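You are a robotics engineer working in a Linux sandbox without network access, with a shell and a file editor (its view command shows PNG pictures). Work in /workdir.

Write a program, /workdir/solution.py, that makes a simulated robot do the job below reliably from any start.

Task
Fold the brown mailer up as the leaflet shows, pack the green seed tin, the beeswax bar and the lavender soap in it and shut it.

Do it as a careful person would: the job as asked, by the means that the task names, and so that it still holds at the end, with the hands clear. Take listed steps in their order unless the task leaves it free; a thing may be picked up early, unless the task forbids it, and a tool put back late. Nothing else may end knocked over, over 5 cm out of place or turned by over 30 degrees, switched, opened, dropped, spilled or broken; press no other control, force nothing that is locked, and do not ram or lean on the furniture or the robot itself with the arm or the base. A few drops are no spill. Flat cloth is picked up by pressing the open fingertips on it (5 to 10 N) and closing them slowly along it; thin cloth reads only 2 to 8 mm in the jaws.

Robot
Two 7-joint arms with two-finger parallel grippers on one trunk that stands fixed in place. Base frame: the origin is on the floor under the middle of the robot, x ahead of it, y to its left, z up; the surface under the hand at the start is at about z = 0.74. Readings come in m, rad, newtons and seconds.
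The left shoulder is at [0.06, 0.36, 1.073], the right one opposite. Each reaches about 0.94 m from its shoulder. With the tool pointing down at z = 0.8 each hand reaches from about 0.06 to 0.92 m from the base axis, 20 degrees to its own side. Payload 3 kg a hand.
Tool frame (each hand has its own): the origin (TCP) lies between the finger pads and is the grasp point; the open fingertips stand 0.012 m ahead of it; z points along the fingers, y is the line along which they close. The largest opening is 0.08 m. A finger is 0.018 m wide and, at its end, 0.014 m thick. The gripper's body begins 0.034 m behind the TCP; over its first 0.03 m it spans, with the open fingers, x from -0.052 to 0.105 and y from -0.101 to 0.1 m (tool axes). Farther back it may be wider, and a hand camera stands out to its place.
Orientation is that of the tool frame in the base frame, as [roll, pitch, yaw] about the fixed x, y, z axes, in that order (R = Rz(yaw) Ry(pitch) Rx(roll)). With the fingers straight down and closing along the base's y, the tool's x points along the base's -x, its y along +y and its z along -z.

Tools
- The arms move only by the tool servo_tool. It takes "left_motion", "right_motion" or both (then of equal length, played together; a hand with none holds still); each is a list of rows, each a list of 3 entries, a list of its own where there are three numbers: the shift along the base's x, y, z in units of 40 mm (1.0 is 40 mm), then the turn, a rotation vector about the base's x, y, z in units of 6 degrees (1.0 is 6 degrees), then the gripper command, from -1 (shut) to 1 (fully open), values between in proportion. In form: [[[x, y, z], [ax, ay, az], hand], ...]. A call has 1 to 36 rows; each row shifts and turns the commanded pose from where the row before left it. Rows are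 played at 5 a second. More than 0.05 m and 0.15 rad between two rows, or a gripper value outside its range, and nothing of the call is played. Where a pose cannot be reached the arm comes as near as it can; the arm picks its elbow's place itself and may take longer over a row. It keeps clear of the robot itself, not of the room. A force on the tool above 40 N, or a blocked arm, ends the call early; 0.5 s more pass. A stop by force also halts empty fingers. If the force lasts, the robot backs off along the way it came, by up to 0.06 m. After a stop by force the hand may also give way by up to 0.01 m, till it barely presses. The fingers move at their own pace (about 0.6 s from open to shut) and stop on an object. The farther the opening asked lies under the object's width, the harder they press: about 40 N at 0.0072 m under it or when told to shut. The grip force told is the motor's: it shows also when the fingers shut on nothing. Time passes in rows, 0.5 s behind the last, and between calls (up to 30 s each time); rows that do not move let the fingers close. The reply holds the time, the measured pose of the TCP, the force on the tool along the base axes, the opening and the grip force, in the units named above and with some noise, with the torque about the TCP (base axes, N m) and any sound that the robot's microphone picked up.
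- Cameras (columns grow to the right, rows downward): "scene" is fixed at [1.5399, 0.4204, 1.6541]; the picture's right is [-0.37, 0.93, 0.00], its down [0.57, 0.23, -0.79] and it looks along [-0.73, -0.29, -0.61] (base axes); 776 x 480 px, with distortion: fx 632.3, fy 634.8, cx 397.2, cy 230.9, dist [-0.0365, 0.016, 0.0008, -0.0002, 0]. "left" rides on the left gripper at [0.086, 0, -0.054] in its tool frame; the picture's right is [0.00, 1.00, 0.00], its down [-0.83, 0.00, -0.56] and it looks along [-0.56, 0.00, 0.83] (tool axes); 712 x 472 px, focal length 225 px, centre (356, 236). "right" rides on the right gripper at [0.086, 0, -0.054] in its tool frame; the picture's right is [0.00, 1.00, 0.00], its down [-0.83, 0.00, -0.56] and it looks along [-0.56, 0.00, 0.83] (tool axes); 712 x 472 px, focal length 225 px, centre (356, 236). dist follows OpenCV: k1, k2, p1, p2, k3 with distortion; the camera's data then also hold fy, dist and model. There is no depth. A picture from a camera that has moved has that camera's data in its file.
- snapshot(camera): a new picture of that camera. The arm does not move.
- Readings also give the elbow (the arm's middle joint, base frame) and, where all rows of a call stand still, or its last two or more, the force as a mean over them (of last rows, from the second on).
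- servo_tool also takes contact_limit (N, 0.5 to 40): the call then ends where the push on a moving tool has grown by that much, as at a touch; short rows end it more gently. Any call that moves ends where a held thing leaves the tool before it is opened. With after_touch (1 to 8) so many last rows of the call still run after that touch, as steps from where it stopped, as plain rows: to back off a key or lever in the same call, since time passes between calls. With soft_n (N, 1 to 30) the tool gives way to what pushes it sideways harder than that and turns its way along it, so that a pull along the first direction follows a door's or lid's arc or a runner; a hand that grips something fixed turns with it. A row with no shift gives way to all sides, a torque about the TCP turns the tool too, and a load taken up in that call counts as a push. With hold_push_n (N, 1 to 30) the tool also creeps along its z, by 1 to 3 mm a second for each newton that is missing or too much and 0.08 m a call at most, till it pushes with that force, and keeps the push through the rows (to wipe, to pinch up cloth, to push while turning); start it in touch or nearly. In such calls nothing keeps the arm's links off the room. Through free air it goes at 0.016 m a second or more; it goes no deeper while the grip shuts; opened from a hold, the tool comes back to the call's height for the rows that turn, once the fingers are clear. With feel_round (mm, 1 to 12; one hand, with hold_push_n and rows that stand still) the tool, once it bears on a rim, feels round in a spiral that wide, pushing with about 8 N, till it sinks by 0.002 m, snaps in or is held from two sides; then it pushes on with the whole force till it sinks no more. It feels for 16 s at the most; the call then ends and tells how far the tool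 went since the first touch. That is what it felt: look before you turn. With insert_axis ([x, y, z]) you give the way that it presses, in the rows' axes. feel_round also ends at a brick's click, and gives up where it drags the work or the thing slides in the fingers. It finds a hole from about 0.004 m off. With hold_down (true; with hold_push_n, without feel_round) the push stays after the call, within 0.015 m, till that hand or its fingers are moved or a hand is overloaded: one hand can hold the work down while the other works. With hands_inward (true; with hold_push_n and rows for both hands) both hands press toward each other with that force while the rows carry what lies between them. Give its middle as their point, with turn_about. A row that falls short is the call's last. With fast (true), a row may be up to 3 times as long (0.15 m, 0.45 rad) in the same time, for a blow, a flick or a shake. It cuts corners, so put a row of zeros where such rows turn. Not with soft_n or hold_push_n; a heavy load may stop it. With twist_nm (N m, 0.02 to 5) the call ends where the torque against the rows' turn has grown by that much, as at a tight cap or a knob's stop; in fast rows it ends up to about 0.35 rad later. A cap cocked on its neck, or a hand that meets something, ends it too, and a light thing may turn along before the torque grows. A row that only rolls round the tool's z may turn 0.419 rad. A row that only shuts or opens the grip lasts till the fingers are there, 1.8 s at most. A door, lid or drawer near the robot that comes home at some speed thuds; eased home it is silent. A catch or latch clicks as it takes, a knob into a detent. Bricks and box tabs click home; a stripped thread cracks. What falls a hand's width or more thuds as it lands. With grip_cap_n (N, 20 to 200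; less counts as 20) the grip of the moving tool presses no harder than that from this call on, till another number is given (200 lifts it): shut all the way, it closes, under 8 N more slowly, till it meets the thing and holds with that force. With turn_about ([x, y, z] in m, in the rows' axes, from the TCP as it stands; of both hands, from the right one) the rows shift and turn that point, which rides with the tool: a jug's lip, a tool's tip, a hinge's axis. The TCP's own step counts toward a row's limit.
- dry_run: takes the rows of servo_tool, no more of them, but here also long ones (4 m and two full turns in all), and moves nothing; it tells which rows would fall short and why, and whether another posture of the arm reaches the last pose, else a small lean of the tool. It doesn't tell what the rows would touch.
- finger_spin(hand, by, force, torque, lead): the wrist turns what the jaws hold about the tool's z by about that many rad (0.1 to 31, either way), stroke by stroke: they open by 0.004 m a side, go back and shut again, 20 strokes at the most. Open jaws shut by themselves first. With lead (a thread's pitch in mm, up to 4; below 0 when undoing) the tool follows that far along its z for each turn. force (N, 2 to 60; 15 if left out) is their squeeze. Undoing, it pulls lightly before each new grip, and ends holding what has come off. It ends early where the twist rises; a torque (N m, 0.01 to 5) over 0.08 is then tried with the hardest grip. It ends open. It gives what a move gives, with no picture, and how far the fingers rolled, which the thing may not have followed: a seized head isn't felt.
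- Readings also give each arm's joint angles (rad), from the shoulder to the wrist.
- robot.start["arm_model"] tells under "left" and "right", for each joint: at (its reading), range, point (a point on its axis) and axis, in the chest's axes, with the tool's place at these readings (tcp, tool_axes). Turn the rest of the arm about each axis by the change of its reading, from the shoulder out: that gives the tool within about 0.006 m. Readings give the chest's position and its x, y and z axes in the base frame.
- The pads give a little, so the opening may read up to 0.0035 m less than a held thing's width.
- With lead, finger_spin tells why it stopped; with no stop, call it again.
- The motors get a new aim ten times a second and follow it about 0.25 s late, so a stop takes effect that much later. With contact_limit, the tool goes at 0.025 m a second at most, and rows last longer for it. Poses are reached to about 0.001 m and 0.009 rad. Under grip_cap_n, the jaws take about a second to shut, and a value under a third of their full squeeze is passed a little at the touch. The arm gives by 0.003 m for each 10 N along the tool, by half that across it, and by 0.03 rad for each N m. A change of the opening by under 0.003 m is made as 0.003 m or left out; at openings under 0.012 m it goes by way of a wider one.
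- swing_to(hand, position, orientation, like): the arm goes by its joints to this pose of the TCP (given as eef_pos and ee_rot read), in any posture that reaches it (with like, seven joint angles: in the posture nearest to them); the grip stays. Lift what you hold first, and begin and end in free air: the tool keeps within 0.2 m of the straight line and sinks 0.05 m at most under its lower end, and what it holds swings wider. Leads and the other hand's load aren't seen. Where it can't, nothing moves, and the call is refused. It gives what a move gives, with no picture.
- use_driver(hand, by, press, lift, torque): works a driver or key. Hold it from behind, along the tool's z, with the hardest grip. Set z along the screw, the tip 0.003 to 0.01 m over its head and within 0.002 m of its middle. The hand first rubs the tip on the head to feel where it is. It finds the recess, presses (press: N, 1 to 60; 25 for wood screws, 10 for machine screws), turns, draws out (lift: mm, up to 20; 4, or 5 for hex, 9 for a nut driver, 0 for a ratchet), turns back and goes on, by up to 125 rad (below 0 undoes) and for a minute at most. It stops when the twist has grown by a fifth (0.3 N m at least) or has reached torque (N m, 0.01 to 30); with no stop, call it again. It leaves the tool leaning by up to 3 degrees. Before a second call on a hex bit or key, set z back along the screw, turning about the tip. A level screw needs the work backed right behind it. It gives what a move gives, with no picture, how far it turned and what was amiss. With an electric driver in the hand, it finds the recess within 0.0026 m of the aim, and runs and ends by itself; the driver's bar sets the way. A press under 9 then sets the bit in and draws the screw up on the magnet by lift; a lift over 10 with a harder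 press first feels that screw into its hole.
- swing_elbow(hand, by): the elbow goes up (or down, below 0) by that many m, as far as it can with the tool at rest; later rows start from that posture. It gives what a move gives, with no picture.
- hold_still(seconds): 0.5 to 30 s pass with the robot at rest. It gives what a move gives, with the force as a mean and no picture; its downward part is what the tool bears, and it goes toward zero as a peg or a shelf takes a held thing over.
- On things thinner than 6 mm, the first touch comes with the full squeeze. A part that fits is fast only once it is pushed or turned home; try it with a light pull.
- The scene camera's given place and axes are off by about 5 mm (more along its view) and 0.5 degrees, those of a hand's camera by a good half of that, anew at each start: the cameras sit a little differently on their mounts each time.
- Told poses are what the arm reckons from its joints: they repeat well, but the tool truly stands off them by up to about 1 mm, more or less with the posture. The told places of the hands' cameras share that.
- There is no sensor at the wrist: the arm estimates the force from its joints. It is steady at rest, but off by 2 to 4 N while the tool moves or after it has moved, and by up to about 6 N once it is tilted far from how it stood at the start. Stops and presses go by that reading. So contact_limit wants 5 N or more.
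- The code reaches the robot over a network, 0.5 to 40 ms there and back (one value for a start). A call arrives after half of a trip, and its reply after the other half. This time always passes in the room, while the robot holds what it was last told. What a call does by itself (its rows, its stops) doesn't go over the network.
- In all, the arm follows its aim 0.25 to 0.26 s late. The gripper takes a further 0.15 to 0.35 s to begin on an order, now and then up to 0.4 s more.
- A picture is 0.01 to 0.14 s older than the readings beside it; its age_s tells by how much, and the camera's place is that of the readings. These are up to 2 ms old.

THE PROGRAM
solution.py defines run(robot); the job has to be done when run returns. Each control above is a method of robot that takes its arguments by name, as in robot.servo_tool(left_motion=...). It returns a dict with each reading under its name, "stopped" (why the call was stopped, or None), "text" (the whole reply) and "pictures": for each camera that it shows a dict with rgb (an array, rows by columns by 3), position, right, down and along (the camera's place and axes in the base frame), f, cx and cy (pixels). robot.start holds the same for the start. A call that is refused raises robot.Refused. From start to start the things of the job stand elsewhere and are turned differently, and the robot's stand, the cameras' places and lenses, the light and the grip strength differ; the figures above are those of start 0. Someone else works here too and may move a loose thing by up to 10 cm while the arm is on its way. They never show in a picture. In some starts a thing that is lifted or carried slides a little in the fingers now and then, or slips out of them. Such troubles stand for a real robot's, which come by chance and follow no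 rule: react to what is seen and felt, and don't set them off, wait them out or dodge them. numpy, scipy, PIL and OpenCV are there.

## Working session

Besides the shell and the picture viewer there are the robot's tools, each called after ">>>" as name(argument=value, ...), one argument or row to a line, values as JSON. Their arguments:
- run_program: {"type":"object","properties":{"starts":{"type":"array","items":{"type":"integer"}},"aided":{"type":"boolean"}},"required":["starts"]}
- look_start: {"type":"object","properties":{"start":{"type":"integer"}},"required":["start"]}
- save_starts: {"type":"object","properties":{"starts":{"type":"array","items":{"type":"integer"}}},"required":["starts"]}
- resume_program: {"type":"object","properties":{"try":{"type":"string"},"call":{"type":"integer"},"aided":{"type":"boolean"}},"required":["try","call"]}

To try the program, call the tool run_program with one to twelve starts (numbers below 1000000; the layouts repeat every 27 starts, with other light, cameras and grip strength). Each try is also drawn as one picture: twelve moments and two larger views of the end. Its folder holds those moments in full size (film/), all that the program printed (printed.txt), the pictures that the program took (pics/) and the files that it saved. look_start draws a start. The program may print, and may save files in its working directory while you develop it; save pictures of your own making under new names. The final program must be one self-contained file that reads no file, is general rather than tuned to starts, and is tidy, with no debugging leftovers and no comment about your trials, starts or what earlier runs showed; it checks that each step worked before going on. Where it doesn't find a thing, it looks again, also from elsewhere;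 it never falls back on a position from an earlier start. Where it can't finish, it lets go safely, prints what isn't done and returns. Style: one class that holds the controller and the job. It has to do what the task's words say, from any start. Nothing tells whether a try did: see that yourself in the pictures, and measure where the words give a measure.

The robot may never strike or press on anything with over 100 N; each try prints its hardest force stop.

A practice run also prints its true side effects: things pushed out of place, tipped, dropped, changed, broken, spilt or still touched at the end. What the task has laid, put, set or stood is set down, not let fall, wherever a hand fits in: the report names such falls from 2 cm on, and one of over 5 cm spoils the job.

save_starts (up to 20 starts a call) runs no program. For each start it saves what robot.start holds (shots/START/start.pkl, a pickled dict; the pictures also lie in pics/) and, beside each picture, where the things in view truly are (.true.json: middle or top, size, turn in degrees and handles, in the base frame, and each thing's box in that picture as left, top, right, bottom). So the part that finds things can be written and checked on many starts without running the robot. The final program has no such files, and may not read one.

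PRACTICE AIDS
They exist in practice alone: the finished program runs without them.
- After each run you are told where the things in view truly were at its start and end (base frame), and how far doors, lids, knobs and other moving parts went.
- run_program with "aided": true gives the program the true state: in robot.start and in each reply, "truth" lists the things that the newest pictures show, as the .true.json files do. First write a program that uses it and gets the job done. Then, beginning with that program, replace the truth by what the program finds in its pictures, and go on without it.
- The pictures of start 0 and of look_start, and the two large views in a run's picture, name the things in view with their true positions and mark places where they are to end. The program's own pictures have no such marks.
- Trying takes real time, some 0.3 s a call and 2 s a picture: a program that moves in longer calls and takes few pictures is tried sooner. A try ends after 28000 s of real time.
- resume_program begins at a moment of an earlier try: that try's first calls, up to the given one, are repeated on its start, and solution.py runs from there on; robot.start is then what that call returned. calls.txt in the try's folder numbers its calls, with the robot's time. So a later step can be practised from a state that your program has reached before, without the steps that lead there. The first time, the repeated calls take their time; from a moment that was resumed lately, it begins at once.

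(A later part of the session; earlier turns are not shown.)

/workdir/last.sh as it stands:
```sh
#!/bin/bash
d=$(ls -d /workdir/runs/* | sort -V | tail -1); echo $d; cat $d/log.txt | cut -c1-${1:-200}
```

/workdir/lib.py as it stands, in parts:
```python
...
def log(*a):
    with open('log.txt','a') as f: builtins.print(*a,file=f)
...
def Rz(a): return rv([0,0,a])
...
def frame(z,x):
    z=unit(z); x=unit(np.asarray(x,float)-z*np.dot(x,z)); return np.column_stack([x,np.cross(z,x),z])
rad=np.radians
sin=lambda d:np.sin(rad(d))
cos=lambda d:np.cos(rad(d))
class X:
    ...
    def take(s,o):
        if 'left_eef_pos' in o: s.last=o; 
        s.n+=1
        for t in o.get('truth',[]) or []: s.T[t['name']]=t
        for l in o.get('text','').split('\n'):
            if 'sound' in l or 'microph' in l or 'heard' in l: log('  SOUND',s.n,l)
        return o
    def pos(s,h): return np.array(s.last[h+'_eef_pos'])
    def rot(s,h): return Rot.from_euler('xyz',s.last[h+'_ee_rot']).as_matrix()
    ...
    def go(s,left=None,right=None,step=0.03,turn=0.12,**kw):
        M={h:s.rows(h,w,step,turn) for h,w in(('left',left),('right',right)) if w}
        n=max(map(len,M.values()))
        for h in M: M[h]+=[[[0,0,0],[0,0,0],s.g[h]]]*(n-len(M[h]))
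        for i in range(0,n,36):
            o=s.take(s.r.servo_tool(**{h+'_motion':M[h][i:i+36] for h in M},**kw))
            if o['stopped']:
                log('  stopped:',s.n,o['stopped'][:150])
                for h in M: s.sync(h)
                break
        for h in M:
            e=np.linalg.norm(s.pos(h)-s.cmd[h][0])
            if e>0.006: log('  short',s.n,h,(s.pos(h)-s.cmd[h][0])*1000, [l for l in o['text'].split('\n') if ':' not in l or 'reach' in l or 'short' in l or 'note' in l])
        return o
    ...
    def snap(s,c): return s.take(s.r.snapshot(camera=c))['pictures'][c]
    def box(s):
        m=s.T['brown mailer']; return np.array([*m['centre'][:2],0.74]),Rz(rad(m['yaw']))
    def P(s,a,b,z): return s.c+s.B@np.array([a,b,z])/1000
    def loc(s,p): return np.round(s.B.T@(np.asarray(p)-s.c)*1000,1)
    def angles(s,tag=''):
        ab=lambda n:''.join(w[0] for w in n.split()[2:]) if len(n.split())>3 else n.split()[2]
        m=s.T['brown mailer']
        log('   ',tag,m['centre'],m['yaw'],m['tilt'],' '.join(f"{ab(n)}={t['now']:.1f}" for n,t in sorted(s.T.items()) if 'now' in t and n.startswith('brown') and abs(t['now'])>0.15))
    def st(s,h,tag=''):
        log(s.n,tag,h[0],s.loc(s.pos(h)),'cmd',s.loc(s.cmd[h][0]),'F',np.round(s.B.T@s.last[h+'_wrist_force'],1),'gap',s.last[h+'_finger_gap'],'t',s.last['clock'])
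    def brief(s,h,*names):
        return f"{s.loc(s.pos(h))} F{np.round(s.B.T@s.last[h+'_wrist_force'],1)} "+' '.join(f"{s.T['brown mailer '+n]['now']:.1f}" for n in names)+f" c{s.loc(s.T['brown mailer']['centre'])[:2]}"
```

>>> run_program(
  starts=[0],
  aided=true,
)

```text
start 0: the program ran to its end; ended at 16 s after 16 calls; force stops 1, the hardest at 40 N; side effects: none; picture: runs/010_start0/film.png
truly, at the start (base frame, m): brown mailer middle [0.638, -0.013, 0.741], turned 174.0 degrees; green seed tin middle [0.896, -0.129, 0.748], turned -173.0 degrees; brown mailer inside top [0.637, -0.017, 0.743], turned 174.0 degrees; beeswax bar middle [0.81, -0.166, 0.748], turned -101.0 degrees; lavender soap middle [0.43, 0.097, 0.749], turned -162.0 degrees; mailer leaflet middle [0.482, -0.362, 0.873], turned 177.0 degrees; brown mailer right front ear middle [0.533, 0.077, 0.741], turned to -0.0 degrees (shut 90.0, open 0.0); brown mailer right wall top middle [0.483, 0.002, 0.741], turned to -0.0 degrees (shut 90.0, open 0.0); brown mailer right outer wall middle [0.516, -0.001, 0.741], turned to -0.0 degrees (shut 90.0, open 0.0); brown mailer right inner wall middle [0.452, 0.006, 0.741], turned to -0.0 degrees (shut 90.0, open 0.0); brown mailer front wall middle [0.645, 0.067, 0.741], turned to 0.0 degrees (shut 90.0, open 0.0); brown mailer right lid wing middle [0.519, -0.162, 0.741], turned to 0.0 degrees (shut 90.0, open 0.0); brown mailer tuck flap middle [0.615, -0.246, 0.741], turned to -0.0 degrees (shut 90.0, open 0.0); brown mailer lid middle [0.622, -0.171, 0.741], turned to -0.0 degrees (shut 90.0, open 0.0); brown mailer right back ear middle [0.518, -0.08, 0.741], turned to 0.0 degrees (shut 90.0, open 0.0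); brown mailer back wall middle [0.63, -0.093, 0.741], turned to -0.0 degrees (shut 90.0, open 0.0)
truly, at the end (base frame, m): brown mailer middle [0.639, -0.016, 0.742], turned 174.0 degrees; green seed tin middle [0.896, -0.129, 0.748], turned -173.0 degrees; brown mailer inside top [0.638, -0.02, 0.743], turned 174.0 degrees; beeswax bar middle [0.81, -0.166, 0.748], turned -101.0 degrees; lavender soap middle [0.43, 0.097, 0.749], turned -162.0 degrees; brown mailer front wall middle [0.646, 0.064, 0.742], turned to 0.6 degrees (shut 90.0, open 0.0); brown mailer right front ear middle [0.534, 0.074, 0.742], turned to 0.0 degrees (shut 90.0, open 0.0); brown mailer right outer wall middle [0.517, -0.004, 0.742], turned to 0.0 degrees (shut 90.0, open 0.0); brown mailer right wall top middle [0.484, 0.0, 0.742], turned to -0.0 degrees (shut 90.0, open 0.0); brown mailer left front ear middle [0.758, 0.052, 0.742], turned to 0.0 degrees (shut 90.0, open 0.0); brown mailer back wall middle [0.631, -0.096, 0.742], turned to -0.0 degrees (shut 90.0, open 0.0); brown mailer right inner wall middle [0.453, 0.003, 0.742], turned to -0.0 degrees (shut 90.0, open 0.0); brown mailer right back ear middle [0.519, -0.083, 0.742], turned to 0.0 degrees (shut 90.0, open 0.0); brown mailer left outer wall middle [0.76, -0.028, 0.742], turned to 0.0 degrees (shut 90.0, open 0.0); brown mailer left wall top middle [0.793, -0.031, 0.742], turned to 0.0 degrees (shut 90.0, open 0.0); brown mailer left back ear middle [0.743, -0.105, 0.742], turned to 0.1 degrees (shut 90.0, open 0.0)
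truly, parts that move: brown mailer right front ear turns from 90 (shut) to 0 (open) degrees: -0 at the start, -0 to -0 on the way, 0 at the end; brown mailer right wall top turns from 90 (shut) to 0 (open) degrees: -0 at the start, -0 to -0 on the way, -0 at the end; brown mailer right outer wall turns from 90 (shut) to 0 (open) degrees: -0 at the start, -0 to -0 on the way, 0 at the end; brown mailer right inner wall turns from 90 (shut) to 0 (open) degrees: -0 at the start, -0 to -0 on the way, -0 at the end; brown mailer front wall turns from 90 (shut) to 0 (open) degrees: 0 at the start, 0 to 4.4 on the way, 0.6 at the end; brown mailer right lid wing turns from 90 (shut) to 0 (open) degrees: 0 at the start, 0 to 0 on the way, 0 at the end; brown mailer tuck flap turns from 90 (shut) to 0 (open) degrees: -0 at the start, -0 to -0 on the way, -0 at the end; brown mailer lid turns from 90 (shut) to 0 (open) degrees: -0 at the start, -0 to -0 on the way, -0 at the end
```

```bash
cd /workdir; ./last.sh
```

```text
/workdir/runs/010_start0
  stopped: 2 stopped in row 1 (left hand): the force on the tool changed by as much as was asked; the commanded pose now lies on the row's line, as far along as th
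[ 39.6 -73.7  14.8] F[-0.4 -0.   0.9] 0.0 c[0. 0.] [ 40.  -73.4  13.8]
  short 3 left [0.2083 0.2196 6.8034] []
[ 39.8 -73.6  14.6] F[ 5.2 -2.4 15.2] 0.0 c[0. 0.] [0.27, 0.32, 0.35]
  short 4 left [1.2081 0.3171 6.8638] []
[ 38.8 -73.8  14.8] F[ 3.5 -2.8 14.5] -0.0 c[0. 0.] 0.0728 3.5
  short 5 left [1.4503 0.3188 6.1   ] []
0 [ 38.6 -73.5  15.3] F[ 3.9 -2.9 11.9] 1.2 c[0. 0.] 0.0727 2.7 0
3 [ 38.7 -72.3  17. ] F[ 1.9 -3.   9.1] 4.4 c[-0.1  1. ] 0.0725 1.7 0
  stopped: 7 stopped in row 1 (left hand): the force on the tool passed its limit at 40 N (the readings are from after the stop); the commanded pose is now the mea
6 [ 38.4 -71.5  19.3] F[0.1 0.1 1.2] 0.6 c[-0.3  3. ] 0.0725 0.0 0
10 [ 38.  -68.5  22.7] F[-1.   1.8 11.2] 0.6 c[-1.2  1.9] 0.0685 0.0 0
15 [ 38.1 -66.4  26.5] F[ 1.9 -0.4 11.4] 0.6 c[-1.2  1.9] 0.068 0.0 0
  short 10 left [ 1.3945 -3.2522  5.4608] []
20 [ 38.3 -63.7  30. ] F[ 1.   2.8 10.3] 0.6 c[-1.1  0.9] 0.065 0.1 0
  short 11 left [ 1.4124 -3.1786  5.28  ] []
25 [ 38.3 -61.7  33.2] F[ 0.3  2.4 11.2] 0.6 c[-1.1  0.9] 0.065 0.1 0
  short 12 left [ 1.2291 -3.9176  5.1845] []
30 [ 38.4 -58.9  35.5] F[-1.   4.6 11.1] 0.6 c[-1.  -0.1] 0.0615 0.1 0
    open [0.64, -0.016, 0.741] 174.0 0 fw=0.6
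    up [0.639, -0.016, 0.742] 174.0 0 fw=0.6
```

```bash
cd /workdir; cat > solution.py <<'E'
import sys,os
sys.path.insert(0,'/workdir')
from lib import *
def run(robot):
    x=X(robot); P=x.P; B=x.B
    def pose(t,gap,yin,zin,xx=40):
        R=B@frame([0,-sin(t),-cos(t)],[1,0,0])
        inward=B@np.array([0,cos(t),-sin(t)])
        th=0.014 if t>0 else 0
        c=P(xx,yin,zin)+np.array([0,0,th*sin(t)])
        return (c-inward*gap/2000-R[:,2]*0.0122,R,gap/40-1)
    def rep(t): log(t,x.brief('left','front wall'),x.last['left_finger_gap'],x.last['left_grip_force'],x.T['brown mailer']['tilt'],x.last['left_torque'])
    x.go(right=[([0.5,-0.25,1.12],x.rot('right'))],left=[pose(-1,80,-33,100),pose(-1,80,-33,12)])
    x.go(left=[pose(-1,80,-33,-3)],step=0.003); rep(-1)
    x.go(left=[pose(-1,70,-38,-3)]*3); rep(-1)
    for t,g in((0,70),(3,70),(5,70),(7,70),(10,70),(10,67),(13,67),(16,67),(20,67),(20,64),(25,64),(30,64)):
        o=x.go(left=[pose(t,g,-38-(70-g)/2,-3)]); rep(t)
        if t>4 and x.T['brown mailer front wall']['now']<2: break
    x.snap('left');x.snap('scene')
    x.go(left=[pose(t,80,-33,-1)]*3); x.angles('open')
    x.go(left=[pose(t,80,-40,30)]); x.angles('up')
    # side views of the other hand
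    L=frame([0,0,-1],[0,1,0])
    x.go(left=[(np.array([0.55,0.12,0.95]),L,1)])
    RR=frame([0,0.826,-0.563],[0,-0.563,-0.826])@np.eye(3)
    RR=frame([0,0.826,0.563],[0,-0.563,0.826]) if 0 else frame([0,0.826,-0.563],[0,-0.563,-0.826])
    x.go(right=[(np.array([0.55,-0.06,1.02]),RR)],turn=0.1); x.st('right'); x.snap('right')
    x.go(left=[(np.array([0.55,0.16,0.95]),frame([0,0,-1],[-1,0,0]),1)]); x.snap('right');x.snap('scene')
E
sed -i 's/if e>0.006/if e>0.009/' lib.py
```

```text
(no output)
```

>>> run_program(
  starts=[0],
  aided=true,
)

```text
start 0: the program ran to its end; ended at 21 s after 17 calls; force stops 0; side effects: none; picture: runs/011_start0/film.png
truly, at the start (base frame, m): brown mailer middle [0.638, -0.013, 0.741], turned 174.0 degrees; green seed tin middle [0.896, -0.129, 0.748], turned -173.0 degrees; brown mailer inside top [0.637, -0.017, 0.743], turned 174.0 degrees; beeswax bar middle [0.81, -0.166, 0.748], turned -101.0 degrees; lavender soap middle [0.43, 0.097, 0.749], turned -162.0 degrees; mailer leaflet middle [0.482, -0.362, 0.873], turned 177.0 degrees; brown mailer right front ear middle [0.533, 0.077, 0.741], turned to -0.0 degrees (shut 90.0, open 0.0); brown mailer right wall top middle [0.483, 0.002, 0.741], turned to -0.0 degrees (shut 90.0, open 0.0); brown mailer right outer wall middle [0.516, -0.001, 0.741], turned to -0.0 degrees (shut 90.0, open 0.0); brown mailer right inner wall middle [0.452, 0.006, 0.741], turned to -0.0 degrees (shut 90.0, open 0.0); brown mailer front wall middle [0.645, 0.067, 0.741], turned to 0.0 degrees (shut 90.0, open 0.0); brown mailer right lid wing middle [0.519, -0.162, 0.741], turned to 0.0 degrees (shut 90.0, open 0.0); brown mailer tuck flap middle [0.615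, -0.246, 0.741], turned to -0.0 degrees (shut 90.0, open 0.0); brown mailer lid middle [0.622, -0.171, 0.741], turned to -0.0 degrees (shut 90.0, open 0.0); brown mailer right back ear middle [0.518, -0.08, 0.741], turned to 0.0 degrees (shut 90.0, open 0.0); brown mailer back wall middle [0.63, -0.093, 0.741], turned to -0.0 degrees (shut 90.0, open 0.0)
truly, at the end (base frame, m): brown mailer middle [0.638, -0.017, 0.742], turned 175.0 degrees; green seed tin middle [0.896, -0.129, 0.748], turned -173.0 degrees; brown mailer inside top [0.637, -0.021, 0.743], turned 175.0 degrees; beeswax bar middle [0.81, -0.166, 0.748], turned -101.0 degrees; lavender soap middle [0.43, 0.097, 0.749], turned -162.0 degrees; brown mailer right front ear middle [0.533, 0.072, 0.742], turned to 0.0 degrees (shut 90.0, open 0.0); brown mailer front wall middle [0.645, 0.063, 0.742], turned to 0.2 degrees (shut 90.0, open 0.0); brown mailer right outer wall middle [0.516, -0.005, 0.742], turned to 0.0 degrees (shut 90.0, open 0.0); brown mailer right wall top middle [0.483, -0.002, 0.742], turned to -0.0 degrees (shut 90.0, open 0.0); brown mailer right inner wall middle [0.452, 0.001, 0.742], turned to -0.0 degrees (shut 90.0, open 0.0); brown mailer right back ear middle [0.518, -0.085, 0.742], turned to 0.0 degrees (shut 90.0, open 0.0); brown mailer back wall middle [0.63, -0.097, 0.742], turned to -0.0 degrees (shut 90.0, open 0.0); brown mailer right lid wing middle [0.52, -0.166, 0.742], turned to 0.0 degrees (shut 90.0, open 0.0); brown mailer lid middle [0.622, -0.176, 0.742], turned to 0.0 degrees (shut 90.0, open 0.0); brown mailer left front ear middle [0.757, 0.051, 0.742], turned to 0.0 degrees (shut 90.0, open 0.0); brown mailer left back ear middle [0.742, -0.106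, 0.742], turned to 0.0 degrees (shut 90.0, open 0.0)
truly, parts that move: brown mailer right front ear turns from 90 (shut) to 0 (open) degrees: -0 at the start, -0 to -0 on the way, 0 at the end; brown mailer right wall top turns from 90 (shut) to 0 (open) degrees: -0 at the start, -0 to -0 on the way, -0 at the end; brown mailer right outer wall turns from 90 (shut) to 0 (open) degrees: -0 at the start, -0 to -0 on the way, 0 at the end; brown mailer right inner wall turns from 90 (shut) to 0 (open) degrees: -0 at the start, -0 to -0 on the way, -0 at the end; brown mailer front wall turns from 90 (shut) to 0 (open) degrees: 0 at the start, 0 to 6.9 on the way, 0.2 at the end; brown mailer right lid wing turns from 90 (shut) to 0 (open) degrees: 0 at the start, 0 to 0 on the way, 0 at the end; brown mailer tuck flap turns from 90 (shut) to 0 (open) degrees: -0 at the start, -0 to -0 on the way, -0 at the end; brown mailer lid turns from 90 (shut) to 0 (open) degrees: -0 at the start, -0 to -0 on the way, 0 at the end
```

```bash
cd /workdir; ./last.sh; ls runs/011*/pics/*png
```

```text
/workdir/runs/011_start0
-1 [ 39.  -73.3  14.6] F[ 4.  -0.6 12.8] 0.0 c[0. 0.] 0.0799 0.1 0 [-0.26, 0.25, 0.08]
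-1 [ 38.7 -73.   14.7] F[ 2.6 -1.3 13.3] -0.0 c[-0.1  1. ] 0.0715 6.8 0 [-0.2, 0.2, 0.12]
0 [ 38.5 -72.6  15.2] F[ 1.6 -1.4 11.6] 1.1 c[-0.1  1. ] 0.0715 6.9 0 [-0.36, 0.33, 0.05]
3 [ 38.7 -71.9  17.3] F[ 4.2 -0.7 10. ] 4.7 c[-0.1  1. ] 0.0707 3.2 0 [-0.5, 0.21, -0.14]
5 [ 38.5 -71.2  18.6] F[ 1.8 -0.6  7.2] 6.9 c[-0.1  1. ] 0.0706 2.8 0 [-0.51, 0.09, -0.24]
7 [ 38.6 -70.5  20.3] F[ 1.3 -0.4  8.7] 0.2 c[-0.1  1. ] 0.0697 0.1 0 [-0.38, 0.08, -0.2]
    open [0.638, -0.017, 0.741] 175.0 0 fw=0.2
    up [0.638, -0.017, 0.742] 175.0 0 fw=0.2
13  r [ 82.   55.4 279.9] cmd [ 82.6  55.9 280. ] F [0.  1.9 0.5] gap 0.0799 t 17.7
runs/011_start0/pics/000_left.png
runs/011_start0/pics/000_right.png
runs/011_start0/pics/000_scene.png
runs/011_start0/pics/009_left.png
runs/011_start0/pics/010_scene.png
runs/011_start0/pics/016_right.png
runs/011_start0/pics/019_right.png
runs/011_start0/pics/020_scene.png
```

```bash
cd /workdir; python3 -c "
from PIL import Image
im=Image.new('RGB',(1424,944))
for i,n in enumerate(['016_right','019_right','009_left']):
    im.paste(Image.open(f'runs/011_start0/pics/{n}.png'),((i%2)*712,(i//2)*472))
im.paste(Image.open('runs/011_start0/pics/020_scene.png').crop((200,0,556,236)).resize((712,472),Image.LANCZOS),(712,472))
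im.save('pics/l.png')"; cat runs/011_start0/pics/016_right.json runs/011_start0/pics/019_right.json
```

```text
{"position": [0.5505, -0.152, 0.9783], "right": [-1.0, -0.0042, 0.0012], "down": [0.0012, -0.0039, 1.0], "along": [-0.0042, 1.0, 0.0039], "f": 225.2, "cx": 356.0, "cy": 236.0, "age_s": 0.049}{"position": [0.5502, -0.1519, 0.9782], "right": [-1.0, -0.0016, 0.0031], "down": [0.0031, -0.0032, 1.0], "along": [-0.0016, 1.0, 0.0032], "f": 225.2, "cx": 356.0, "cy": 236.0, "age_s": 0.019}
```

View /workdir/pics/l.png

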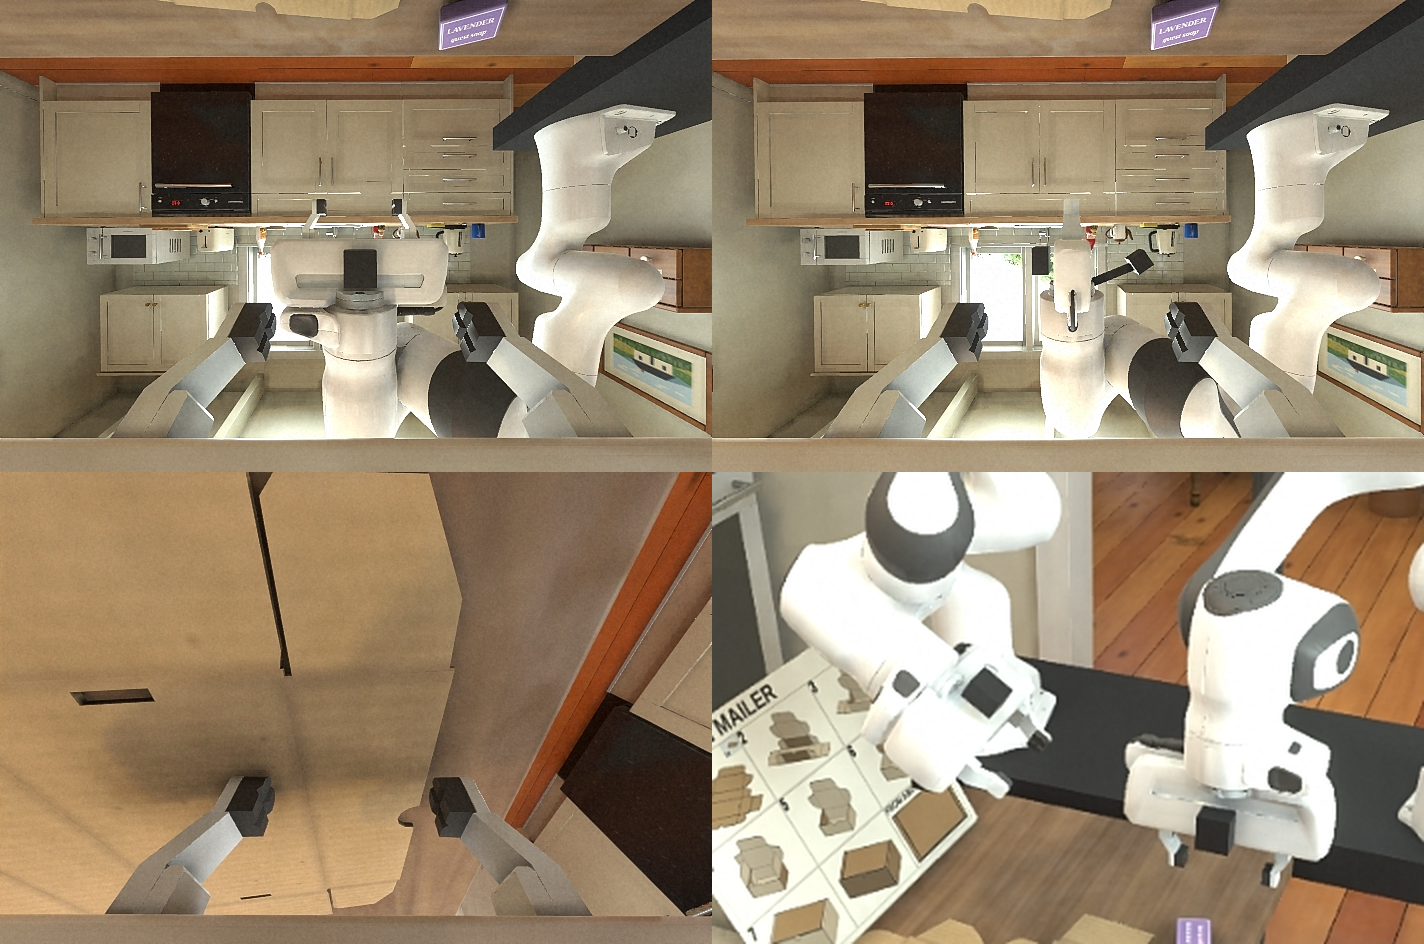

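```bash
cd /workdir; cat > solution.py <<'E'
import sys,os
sys.path.insert(0,'/workdir')
from lib import *
def run(robot):
    x=X(robot); P=x.P; B=x.B
    def ori(tilt,side):
        t=rad(tilt); return B@frame([0,-side*np.sin(t),-np.cos(t)],[0,side,0])
    RH=ori(23,1); RL=ori(0,-1)
    x.go(right=[([0.55,-0.12,1.05],x.rot('right')),(P(-22,-22,120),RH),(P(-22,-22,22),RH)],left=[(P(22,-135,150),RL),(P(22,-130,30),RL)])
    x.go(right=[x.cmd['right']]*4,hold_push_n=25,hold_down=True); x.st('right','hold')
    x.go(left=[(P(22,-126,13),RL)],step=0.005)
    z0=13;push=5
    x.go(left=[(P(22,-119.3+push,z0),RL)]*2,step=0.003); log(x.brief('left','front wall'))
    for a in(3,6,9,12,15,19,24,30):
        x.go(left=[(P(22,-119.3+push*(1-a/60)+57*(1-cos(a)),z0+57*sin(a)),RL)]); log(a,x.brief('left','front wall'),x.last['right_wrist_force'])
        if a>5 and x.T['brown mailer front wall']['now']<1.5: return
    x.go(left=[(P(22,-125,35),RL)],step=0.01); x.angles('released')
    x.take(robot.hold_still(seconds=3)); x.angles()
    x.snap('scene')
E
```

```text
(no output)
```

>>> run_program(
  starts=[0],
  aided=true,
)

```text
start 0: the program ran to its end; ended at 12 s after 8 calls; force stops 0; side effects: swap box is still touched; picture: runs/012_start0/film.png
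truly, at the start (base frame, m): brown mailer middle [0.638, -0.013, 0.741], turned 174.0 degrees; green seed tin middle [0.896, -0.129, 0.748], turned -173.0 degrees; brown mailer inside top [0.637, -0.017, 0.743], turned 174.0 degrees; beeswax bar middle [0.81, -0.166, 0.748], turned -101.0 degrees; lavender soap middle [0.43, 0.097, 0.749], turned -162.0 degrees; mailer leaflet middle [0.482, -0.362, 0.873], turned 177.0 degrees; brown mailer right front ear middle [0.533, 0.077, 0.741], turned to -0.0 degrees (shut 90.0, open 0.0); brown mailer right wall top middle [0.483, 0.002, 0.741], turned to -0.0 degrees (shut 90.0, open 0.0); brown mailer right outer wall middle [0.516, -0.001, 0.741], turned to -0.0 degrees (shut 90.0, open 0.0); brown mailer right inner wall middle [0.452, 0.006, 0.741], turned to -0.0 degrees (shut 90.0, open 0.0); brown mailer front wall middle [0.645, 0.067, 0.741], turned to 0.0 degrees (shut 90.0, open 0.0); brown mailer right lid wing middle [0.519, -0.162, 0.741], turned to 0.0 degrees (shut 90.0, open 0.0); brown mailer tuck flap middle [0.615, -0.246, 0.741], turned to -0.0 degrees (shut 90.0, open 0.0); brown mailer lid middle [0.622, -0.171, 0.741], turned to -0.0 degrees (shut 90.0, open 0.0); brown mailer right back ear middle [0.518, -0.08, 0.741], turned to 0.0 degrees (shut 90.0, open 0.0); brown mailer back wall middle [0.63, -0.093, 0.741], turned to -0.0 degrees (shut 90.0, open 0.0)
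truly, at the end (base frame, m): brown mailer middle [0.64, -0.01, 0.741], turned 174.0 degrees; green seed tin middle [0.896, -0.129, 0.748], turned -173.0 degrees; brown mailer inside top [0.639, -0.014, 0.743], turned 174.0 degrees; beeswax bar middle [0.81, -0.166, 0.748], turned -101.0 degrees; lavender soap middle [0.43, 0.097, 0.749], turned -162.0 degrees; brown mailer front wall middle [0.648, 0.07, 0.742], turned to 0.6 degrees (shut 90.0, open 0.0); brown mailer right front ear middle [0.536, 0.08, 0.742], turned to 0.0 degrees (shut 90.0, open 0.0); brown mailer left outer wall middle [0.762, -0.021, 0.742], turned to 0.0 degrees (shut 90.0, open 0.0); brown mailer back wall middle [0.632, -0.09, 0.742], turned to 0.0 degrees (shut 90.0, open 0.0); brown mailer left front ear middle [0.759, 0.058, 0.742], turned to 0.0 degrees (shut 90.0, open 0.0); brown mailer left wall top middle [0.794, -0.024, 0.742], turned to -0.0 degrees (shut 90.0, open 0.0); brown mailer left back ear middle [0.744, -0.099, 0.742], turned to 0.0 degrees (shut 90.0, open 0.0); brown mailer right outer wall middle [0.518, 0.002, 0.742], turned to 0.0 degrees (shut 90.0, open 0.0); brown mailer left inner wall middle [0.825, -0.027, 0.742], turned to -0.0 degrees (shut 90.0, open 0.0); brown mailer right back ear middle [0.52, -0.077, 0.742], turned to 0.0 degrees (shut 90.0, open 0.0); brown mailer right wall top middle [0.486, 0.005, 0.742], turned to -0.0 degrees (shut 90.0, open 0.0)
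truly, parts that move: brown mailer right front ear turns from 90 (shut) to 0 (open) degrees: -0 at the start, -0 to -0 on the way, 0 at the end; brown mailer right wall top turns from 90 (shut) to 0 (open) degrees: -0 at the start, -0 to -0 on the way, -0 at the end; brown mailer right outer wall turns from 90 (shut) to 0 (open) degrees: -0 at the start, -0 to -0 on the way, 0 at the end; brown mailer right inner wall turns from 90 (shut) to 0 (open) degrees: -0 at the start, -0 to -0 on the way, -0 at the end; brown mailer front wall turns from 90 (shut) to 0 (open) degrees: 0 at the start, 0 to 5.5 on the way, 0.6 at the end; brown mailer right lid wing turns from 90 (shut) to 0 (open) degrees: 0 at the start, 0 to 0 on the way, 0 at the end; brown mailer tuck flap turns from 90 (shut) to 0 (open) degrees: -0 at the start, -0 to -0 on the way, -0 at the end; brown mailer lid turns from 90 (shut) to 0 (open) degrees: -0 at the start, -0 to -0 on the way, -0 at the end
```

```bash
cd /workdir; ./last.sh
```

```text
/workdir/runs/012_start0
2 hold r [-23.5 -26.3  17.6] cmd [-22. -22.  22.] F [ 4.6  9.3 20.6] gap 0.0799 t 6.4
[  21.6 -122.1   13. ] F[  2.5 -15.7   4.5] 0.0 c[-1.6 -4.2]
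3 [  21.6 -121.6   14.1] F[  0.3 -14.6  -0.1] 1.1 c[-1.7 -3.2] [-6.0, -9.6, 22.7]
6 [  21.5 -121.4   16.9] F[  2.4 -14.2  -0.9] 3.7 c[-1.7 -3.2] [-5.9, -9.6, 22.8]
9 [  21.6 -121.4   20.2] F[  2.6 -14.   -1. ] 5.5 c[-1.7 -3.2] [-6.0, -9.7, 22.9]
12 [  21.3 -114.5   24.3] F[ 0.2 -0.6 -0.1] 0.6 c[-1.7 -3.2] [-5.5, -8.5, 22.4]
```

```bash
cd /workdir; cat > solution.py <<'E'
import sys,os
sys.path.insert(0,'/workdir')
from lib import *
def run(robot):
    x=X(robot); P=x.P; B=x.B
    def ori(tilt,side):
        t=rad(tilt); return B@frame([0,-side*np.sin(t),-np.cos(t)],[0,side,0])
    fw=lambda:x.T['brown mailer front wall']
    for tilt,push,yaw in((-6,4,0),(-14,4,0),(5,4,0),(0,4,20)):
        RL=Rz(rad(yaw))@ori(tilt,-1); log('tilt',tilt,push,yaw)
        y=-128 if not yaw else -145
        x.go(left=[(P(22,y,30),RL),(P(22,y,17),RL)],step=0.01)
        x.go(left=[(P(22,y,9),RL)],contact_limit=5); z0=x.loc(x.pos('left'))[2]
        x.go(left=[(P(22,-105,z0),RL)],contact_limit=7); y0=x.loc(x.pos('left'))[1]
        x.go(left=[(P(22,y0+push,z0-0.5),RL)]*2,step=0.003); log(x.brief('left','front wall'))
        for a in(5,7,9,12,15,19,24,30):
            x.go(left=[(P(22,y0+push+57*(1-cos(a)),z0+57*sin(a)),RL)]); log(a,x.brief('left','front wall'),fw()['centre'][2],x.T['brown mailer']['centre'][2],x.last['right_eef_pos'][2])
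            if a>5 and fw()['now']<1.5: break
        x.go(left=[(P(22,y,30),RL)],step=0.01); x.angles('released')
        if fw()['now']>3: break
E
```

```text
(no output)
```

>>> resume_program(
  try="012_start0",
  call=2,
  aided=true,
)

```text
start 0: the program ran to its end; ended at 42 s after 36 calls; force stops 0; side effects: swap box is still touched; picture: runs/013_start0/film.png
truly, at the start (base frame, m): brown mailer middle [0.638, -0.013, 0.741], turned 174.0 degrees; green seed tin middle [0.896, -0.129, 0.748], turned -173.0 degrees; brown mailer inside top [0.637, -0.017, 0.743], turned 174.0 degrees; beeswax bar middle [0.81, -0.166, 0.748], turned -101.0 degrees; lavender soap middle [0.43, 0.097, 0.749], turned -162.0 degrees; mailer leaflet middle [0.482, -0.362, 0.873], turned 177.0 degrees; brown mailer right front ear middle [0.533, 0.077, 0.741], turned to -0.0 degrees (shut 90.0, open 0.0); brown mailer right wall top middle [0.483, 0.002, 0.741], turned to -0.0 degrees (shut 90.0, open 0.0); brown mailer right outer wall middle [0.516, -0.001, 0.741], turned to -0.0 degrees (shut 90.0, open 0.0); brown mailer right inner wall middle [0.452, 0.006, 0.741], turned to -0.0 degrees (shut 90.0, open 0.0); brown mailer front wall middle [0.645, 0.067, 0.741], turned to 0.0 degrees (shut 90.0, open 0.0); brown mailer right lid wing middle [0.519, -0.162, 0.741], turned to 0.0 degrees (shut 90.0, open 0.0); brown mailer tuck flap middle [0.615, -0.246, 0.741], turned to -0.0 degrees (shut 90.0, open 0.0); brown mailer lid middle [0.622, -0.171, 0.741], turned to -0.0 degrees (shut 90.0, open 0.0); brown mailer right back ear middle [0.518, -0.08, 0.741], turned to 0.0 degrees (shut 90.0, open 0.0); brown mailer back wall middle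 [0.63, -0.093, 0.741], turned to -0.0 degrees (shut 90.0, open 0.0)
truly, at the end (base frame, m): brown mailer middle [0.64, -0.009, 0.741], turned 174.0 degrees; green seed tin middle [0.896, -0.129, 0.748], turned -173.0 degrees; brown mailer inside top [0.64, -0.013, 0.743], turned 174.0 degrees; beeswax bar middle [0.81, -0.166, 0.748], turned -101.0 degrees; lavender soap middle [0.43, 0.097, 0.749], turned -162.0 degrees; brown mailer front wall middle [0.648, 0.071, 0.747], turned to 10.1 degrees (shut 90.0, open 0.0); brown mailer right front ear middle [0.536, 0.081, 0.746], turned to 0.0 degrees (shut 90.0, open 0.0); brown mailer left outer wall middle [0.762, -0.021, 0.742], turned to 0.0 degrees (shut 90.0, open 0.0); brown mailer left front ear middle [0.76, 0.058, 0.746], turned to 0.0 degrees (shut 90.0, open 0.0); brown mailer back wall middle [0.632, -0.089, 0.742], turned to 0.0 degrees (shut 90.0, open 0.0); brown mailer left wall top middle [0.794, -0.024, 0.742], turned to -0.0 degrees (shut 90.0, open 0.0); brown mailer left back ear middle [0.744, -0.099, 0.742], turned to 0.0 degrees (shut 90.0, open 0.0); brown mailer right outer wall middle [0.518, 0.003, 0.742], turned to 0.0 degrees (shut 90.0, open 0.0); brown mailer left inner wall middle [0.826, -0.027, 0.742], turned to -0.0 degrees (shut 90.0, open 0.0); brown mailer right back ear middle [0.521, -0.076, 0.742], turned to 0.0 degrees (shut 90.0, open 0.0); brown mailer right wall top middle [0.486, 0.006, 0.742], turned to -0.0 degrees (shut 90.0, open 0.0)
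truly, parts that move: brown mailer right front ear turns from 90 (shut) to 0 (open) degrees: -0 at the start, -0 to -0 on the way, 0 at the end; brown mailer right wall top turns from 90 (shut) to 0 (open) degrees: -0 at the start, -0 to -0 on the way, -0 at the end; brown mailer right outer wall turns from 90 (shut) to 0 (open) degrees: -0 at the start, -0 to -0 on the way, 0 at the end; brown mailer right inner wall turns from 90 (shut) to 0 (open) degrees: -0 at the start, -0 to -0 on the way, -0 at the end; brown mailer front wall turns from 90 (shut) to 0 (open) degrees: 0 at the start, 0 to 30.6 on the way, 10.1 at the end; brown mailer right lid wing turns from 90 (shut) to 0 (open) degrees: 0 at the start, 0 to 0 on the way, 0 at the end; brown mailer tuck flap turns from 90 (shut) to 0 (open) degrees: -0 at the start, -0 to -0 on the way, -0 at the end; brown mailer lid turns from 90 (shut) to 0 (open) degrees: -0 at the start, -0 to -0 on the way, -0 at the end
```

```bash
cd /workdir; ./last.sh | grep -v 'as much as was asked'
```

```text
/workdir/runs/013_start0
tilt -6 4 0
[  21.9 -118.4   13.8] F[ 3.3 -9.2  3.8] 0.0 c[-0.9 -1.1]
5 [  21.9 -118.1   17.2] F[ 1.2 -8.5 -0.7] 3.3 c[-0.9 -1.1] 0.743 0.741 0.7574
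7 [  21.7 -117.8   19.9] F[ 2.3 -7.  -1.4] 6.0 c[-0.9 -1.1] 0.744 0.741 0.7574
9 [  21.7 -117.9   21.2] F[ 2.9 -7.7 -1.7] 7.2 c[-0.9 -1.1] 0.745 0.741 0.7574
12 [  21.8 -117.3   23.9] F[ 1.8 -7.3 -2.3] 9.9 c[-0.9 -1.1] 0.746 0.741 0.7574
15 [  22.3 -112.6   28.3] F[0.6 0.2 0.3] 0.0 c[-0.9 -1.1] 0.741 0.741 0.7574
    released [0.64, -0.009, 0.741] 174.0 0 
tilt -14 4 0
[  21.7 -117.1   15.2] F[-0.7 -6.6  2.9] 0.0 c[-0.9 -1.1]
5 [  21.6 -116.8   19. ] F[-0.6 -7.5 -0.6] 3.7 c[-0.9 -1.1] 0.743 0.741 0.7573
7 [  21.6 -116.7   20.3] F[-0.5 -7.8 -0.6] 5.2 c[-0.9 -1.1] 0.744 0.741 0.7573
9 [  21.6 -116.3   22.8] F[-0.4 -7.9 -1.2] 7.7 c[-0.9 -1.1] 0.745 0.741 0.7573
12 [  21.7 -116.1   25. ] F[-0.2 -7.5 -0.4] 9.9 c[-0.9 -1.1] 0.746 0.741 0.7573
15 [  21.7 -115.3   28.1] F[-0.4 -7.4 -0.9] 12.7 c[-0.9 -1.1] 0.748 0.741 0.7573
19 [  21.5 -114.7   31.1] F[-0.4 -8.  -1.5] 15.8 c[-0.9 -1.1] 0.749 0.741 0.7573
24 [  22.5 -108.2   38. ] F[-0.5 -0.1  0.3] 2.3 c[-0.9 -1.1] 0.743 0.741 0.7573
30 [  22.  -105.3   42.9] F[-0.3  0.9  0.3] 2.3 c[-0.9 -1.1] 0.743 0.741 0.7573
    released [0.64, -0.009, 0.741] 174.0 0 fw=2.3
tilt 5 4 0
[  21.6 -120.8   13.6] F[ 2.1 -9.8  2.2] 2.9 c[-0.9 -1.1]
5 [  21.7 -120.5   17.5] F[ 1.2 -9.   0.1] 6.9 c[-0.9 -1.1] 0.745 0.741 0.7573
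7 [  21.7 -120.4   19.1] F[ 0.1 -8.7 -0.2] 8.5 c[-0.9 -1.1] 0.746 0.741 0.7573
9 [  21.8 -120.4   20.8] F[-0.3 -8.7 -0.5] 9.9 c[-0.9 -1.1] 0.746 0.741 0.7573
12 [  21.7 -119.7   23.3] F[-0.8 -7.9 -1.5] 12.5 c[-0.9 -1.1] 0.748 0.741 0.7573
15 [  21.6 -119.1   26.8] F[-1.1 -7.5 -1.4] 16.0 c[-0.9 -1.1] 0.749 0.741 0.7573
19 [  21.8 -118.1   30. ] F[-1.1 -8.3 -1.8] 19.4 c[-0.9 -1.1] 0.751 0.741 0.7573
24 [  21.4 -116.    35.2] F[-0.5 -6.7 -0.4] 25.2 c[-0.9 -1.1] 0.754 0.741 0.7573
30 [  21.8 -113.4   40.4] F[-0.3 -8.3 -0.9] 30.6 c[-0.9 -1.1] 0.756 0.741 0.7573
    released [0.64, -0.009, 0.741] 174.0 0 fw=10.1
```

```bash
cd /workdir; tail -2 runs/013_start0/calls.txt; cat > solution.py <<'E'
import sys,os
sys.path.insert(0,'/workdir')
from lib import *
def run(robot):
    x=X(robot); P=x.P; B=x.B
    def ori(tilt,side):
        t=rad(tilt); return B@frame([0,-side*np.sin(t),-np.cos(t)],[0,side,0])
    fw=lambda:x.T['brown mailer front wall']
    RL=ori(5,-1)
    x.go(left=[(P(22,-124,14),RL),(P(22,-115,14),RL)],step=0.004)
    def tip(a,r,t):
        R=ori(t,-1)
        c=P(22,-51.5-r*cos(a)-1.5*sin(a),1.5+r*sin(a)-1.5*cos(a))
        return (c-R@np.array([-0.0095,0,0.005]),R)
    x.go(left=[tip(a,58,5+(a-15)*0.3) for a in(15,20,25,30,35,40,45,50,55,60)],step=0.004); x.angles('60')
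    x.go(left=[tip(40,70,15)],step=0.01); x.angles('rel')
    x.go(left=[tip(a,55,20) for a in(45,55,65,75,85,90)],step=0.006); x.angles('90'); x.st('left')
    x.go(left=[tip(50,70,20)],step=0.01); x.angles('rel')
    x.take(robot.hold_still(seconds=2)); x.angles('2')
    x.take(robot.hold_still(seconds=10)); x.angles('12')
    x.take(robot.hold_still(seconds=30)); x.angles('42')
    x.go(right=[(P(-22,0,100),x.rot('right')),(P(0,60,250),ori(0,1))],left=[(P(0,-120,120),ori(0,-1))]); x.angles('free')
    x.c,x.B=x.box(); B=x.B
    a0=fw()['now']
    def gp(a,r,g,dz=0):
        return (P(35,-51.5-r*cos(a),1.5+r*sin(a)+dz),B@frame([0,cos(a),-sin(a)],[1,0,0]),g)
    x.go(left=[gp(a0,110,0),gp(a0,42,0)]); x.go(left=[gp(a0,42,-1)]); x.angles('grip'); x.st('left')
    for a in(90,105,115,125):
        x.go(left=[gp(b,42,-1,-1) for b in np.linspace(a0,a,6)[1:]]); x.angles(a); log(x.brief('left'),x.last['left_torque'])
        a0=a-25
        x.go(left=[gp(a,42,0.2)]); x.go(left=[gp(a0,42,0.2)]); x.angles('rel')
        x.take(robot.hold_still(seconds=3)); x.angles('3')
        if a<125: a0=fw()['now']; x.c,x.B=x.box(); B=x.B; x.go(left=[gp(a0,42,0.2)]); x.go(left=[gp(a0,42,-1)])
    x.snap('scene')
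E
```

```text
37 40.5 s servo_tool
38 41.6 s servo_tool
```

>>> resume_program(
  try="013_start0",
  call=38,
  aided=true,
)

```text
start 0: the program ran to its end; ended at 145 s after 34 calls; force stops 12, the hardest at 222 N; side effects: none; picture: runs/014_start0/film.png
truly, at the start (base frame, m): brown mailer middle [0.638, -0.013, 0.741], turned 174.0 degrees; green seed tin middle [0.896, -0.129, 0.748], turned -173.0 degrees; brown mailer inside top [0.637, -0.017, 0.743], turned 174.0 degrees; beeswax bar middle [0.81, -0.166, 0.748], turned -101.0 degrees; lavender soap middle [0.43, 0.097, 0.749], turned -162.0 degrees; mailer leaflet middle [0.482, -0.362, 0.873], turned 177.0 degrees; brown mailer right front ear middle [0.533, 0.077, 0.741], turned to -0.0 degrees (shut 90.0, open 0.0); brown mailer right wall top middle [0.483, 0.002, 0.741], turned to -0.0 degrees (shut 90.0, open 0.0); brown mailer right outer wall middle [0.516, -0.001, 0.741], turned to -0.0 degrees (shut 90.0, open 0.0); brown mailer right inner wall middle [0.452, 0.006, 0.741], turned to -0.0 degrees (shut 90.0, open 0.0); brown mailer front wall middle [0.645, 0.067, 0.741], turned to 0.0 degrees (shut 90.0, open 0.0); brown mailer right lid wing middle [0.519, -0.162, 0.741], turned to 0.0 degrees (shut 90.0, open 0.0); brown mailer tuck flap middle [0.615, -0.246, 0.741], turned to -0.0 degrees (shut 90.0, open 0.0); brown mailer lid middle [0.622, -0.171, 0.741], turned to -0.0 degrees (shut 90.0, open 0.0); brown mailer right back ear middle [0.518, -0.08, 0.741], turned to 0.0 degrees (shut 90.0, open 0.0); brown mailer back wall middle [0.63, -0.093, 0.741], turned to -0.0 degrees (shut 90.0, open 0.0)
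truly, at the end (base frame, m): brown mailer middle [0.631, -0.094, 0.742], turned -178.0 degrees; green seed tin middle [0.896, -0.129, 0.748], turned -173.0 degrees; brown mailer inside top [0.631, -0.098, 0.743], turned -178.0 degrees; beeswax bar middle [0.812, -0.172, 0.748], turned -100.0 degrees; lavender soap middle [0.43, 0.097, 0.749], turned -162.0 degrees; brown mailer front wall middle [0.628, -0.016, 0.754], turned to 24.8 degrees (shut 90.0, open 0.0); brown mailer right front ear middle [0.516, -0.021, 0.754], turned to 0.0 degrees (shut 90.0, open 0.0); brown mailer left front ear middle [0.74, -0.013, 0.754], turned to 0.0 degrees (shut 90.0, open 0.0); brown mailer right outer wall middle [0.508, -0.098, 0.742], turned to -0.0 degrees (shut 90.0, open 0.0); brown mailer right wall top middle [0.476, -0.099, 0.742], turned to 0.0 degrees (shut 90.0, open 0.0); brown mailer left outer wall middle [0.753, -0.09, 0.742], turned to -0.0 degrees (shut 90.0, open 0.0); brown mailer back wall middle [0.634, -0.174, 0.742], turned to 0.2 degrees (shut 90.0, open 0.0); brown mailer right inner wall middle [0.445, -0.1, 0.742], turned to 0.0 degrees (shut 90.0, open 0.0); brown mailer right back ear middle [0.521, -0.177, 0.742], turned to 0.0 degrees (shut 90.0, open 0.0); brown mailer left wall top middle [0.786, -0.088, 0.742], turned to 0.0 degrees (shut 90.0, open 0.0); brown mailer left back ear middle [0.746, -0.169, 0.742], turned to 0.3 degrees (shut 90.0, open 0.0)
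truly, parts that move: brown mailer right front ear turns from 90 (shut) to 0 (open) degrees: -0 at the start, -0 to -0 on the way, 0 at the end; brown mailer right wall top turns from 90 (shut) to 0 (open) degrees: -0 at the start, -0 to -0 on the way, 0 at the end; brown mailer right outer wall turns from 90 (shut) to 0 (open) degrees: -0 at the start, -0 to 0.1 on the way, -0 at the end; brown mailer right inner wall turns from 90 (shut) to 0 (open) degrees: -0 at the start, -0 to -0 on the way, 0 at the end; brown mailer front wall turns from 90 (shut) to 0 (open) degrees: 0 at the start, 0 to 58 on the way, 24.8 at the end; brown mailer right lid wing turns from 90 (shut) to 0 (open) degrees: 0 at the start, 0 to 0 on the way, 0 at the end; brown mailer tuck flap turns from 90 (shut) to 0 (open) degrees: -0 at the start, -0 to -0 on the way, -0 at the end; brown mailer lid turns from 90 (shut) to 0 (open) degrees: -0 at the start, -0 to -0 on the way, -0 at the end
```

```bash
cd /workdir; ./last.sh | grep -v 'as much as was asked'
```

```text
/workdir/runs/014_start0
    60 [0.64, -0.009, 0.741] 174.0 0 fw=58.0
    rel [0.64, -0.009, 0.741] 174.0 0 fw=25.8
    90 [0.64, -0.009, 0.741] 174.0 0 fw=24.7
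4  l [ 22.1 -63.9  58.1] cmd [ 22.  -63.6  57.9] F [0.7 0.7 1.1] gap 0.0799 t 52.0
    rel [0.64, -0.009, 0.741] 174.0 0 fw=24.7
    2 [0.64, -0.009, 0.741] 174.0 0 fw=24.7
    12 [0.64, -0.008, 0.741] 174.0 0 fw=24.7
    42 [0.641, -0.008, 0.741] 174.0 0 fw=24.7
  short 9 right [ -2.7283   1.5713 -12.4   ] []
    free [0.639, -0.009, 0.742] 174.0 0 fw=24.7
  stopped: 10 stopped in row 19 (left hand): the force on the tool passed its limit at 40 N (the readings are from after the stop); the commanded pose is now the me
  stopped: 11 stopped in row 2 (left hand): the force on the tool passed its limit at 222 N (the readings are from after the stop); the commanded pose is now the me
    grip [0.638, -0.014, 0.742] 175.0 0 fw=24.9
11  l [  32.9 -114.8   31.5] cmd [  32.9 -114.8   31.5] F [ 2.4 -4.3  5.2] gap 0.021 t 104.9
  stopped: 12 stopped in row 4 (left hand): the force on the tool passed its limit at 40 N (the readings are from after the stop); the commanded pose is now the mea
    90 [0.638, -0.024, 0.742] 176.0 0 fw=20.9
[ 31.8 -97.7  29.4] F[-0.5 -0.2  2.8]  c[-0.6 15. ] [0.24, 0.1, 0.05]
    rel [0.636, -0.033, 0.742] 176.0 0 fw=19.7
    3 [0.636, -0.033, 0.742] 176.0 0 fw=19.7
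  stopped: 16 stopped in row 5 (left hand): the force on the tool passed its limit at 64 N (the readings are from after the stop); the commanded pose is now the mea
  stopped: 17 stopped in row 3 (left hand): the force on the tool passed its limit at 58 N (the readings are from after the stop); the commanded pose is now the mea
  stopped: 18 stopped in row 1 (left hand): the force on the tool passed its limit at 40 N (the readings are from after the stop); the commanded pose is now the mea
    105 [0.638, -0.041, 0.742] 177.0 0 fw=25.2 lbe=0.3
[ 29.6 -96.6  44.6] F[-0.2 -0.4  4.7]  c[-2.6  7.8] [0.54, 0.14, 0.07]
  short 19 left [ 3.1806 14.4279  0.1311] ['left hand out of reach, approached as far as the arm can: row 8 (row 8: the arm would meet the other arm; short by 0.006 m and 0.122 rad)']
  short 20 left [ 2.2135 13.4085  0.3381] []
    rel [0.636, -0.057, 0.742] 178.0 0 fw=25.6 lbe=0.3
    3 [0.636, -0.057, 0.742] 178.0 0 fw=25.6 lbe=0.3
  stopped: 22 stopped in row 5 (left hand): the force on the tool passed its limit at 78 N (the readings are from after the stop); the commanded pose is now the mea
  stopped: 23 stopped in row 2 (left hand): the force on the tool passed its limit at 72 N (the readings are from after the stop); the commanded pose is now the mea
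  stopped: 24 stopped in row 2 (left hand): the force on the tool passed its limit at 40 N (the readings are from after the stop); the commanded pose is now the mea
    115 [0.635, -0.062, 0.742] 178.0 0 fw=24.9 lbe=0.3
[  27.7 -101.2   47.1] F[-0.   0.8  2.5]  c[0.8 5. ] [0.61, -0.1, -0.01]
  short 25 left [ 4.0008 27.849   2.7351] ['left hand out of reach, approached as far as the arm can: row 7 (row 7: the arm would meet the other arm; short by 0.003 m and 0.07 rad)']
  short 26 left [ 4.6814 28.8099  2.7   ] []
    rel [0.632, -0.076, 0.742] 179.0 0 fw=25.3 lbe=0.3
    3 [0.632, -0.076, 0.742] 179.0 0 fw=25.3 lbe=0.3
  stopped: 28 stopped in row 4 (left hand): the force on the tool passed its limit at 64 N (the readings are from after the stop); the commanded pose is now the mea
  stopped: 29 stopped in row 3 (left hand): the force on the tool passed its limit at 47 N (the readings are from after the stop); the commanded pose is now the mea
  stopped: 30 stopped in row 4 (left hand): the force on the tool passed its limit at 40 N (the readings are from after the stop); the commanded pose is now the mea
    125 [0.631, -0.092, 0.742] -178.0 0 fw=23.8 lbe=0.3
[ 28.3 -93.9  40.1] F[ 0.9 -1.6  4.3]  c[ 0.7 16. ] [0.54, -0.15, 0.18]
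  short 31 left [ 3.4163 36.0836  2.9956] ['left hand out of reach, approached as far as the arm can: row 6 (row 6: the arm would meet the other arm; short by 0.003 m and 0.07 rad)']
  short 32 left [ 4.0232 35.4891  3.1381] []
    rel [0.631, -0.094, 0.742] -178.0 0 bw=0.2 fw=24.8 lbe=0.3
    3 [0.631, -0.094, 0.742] -178.0 0 bw=0.2 fw=24.8 lbe=0.3
```

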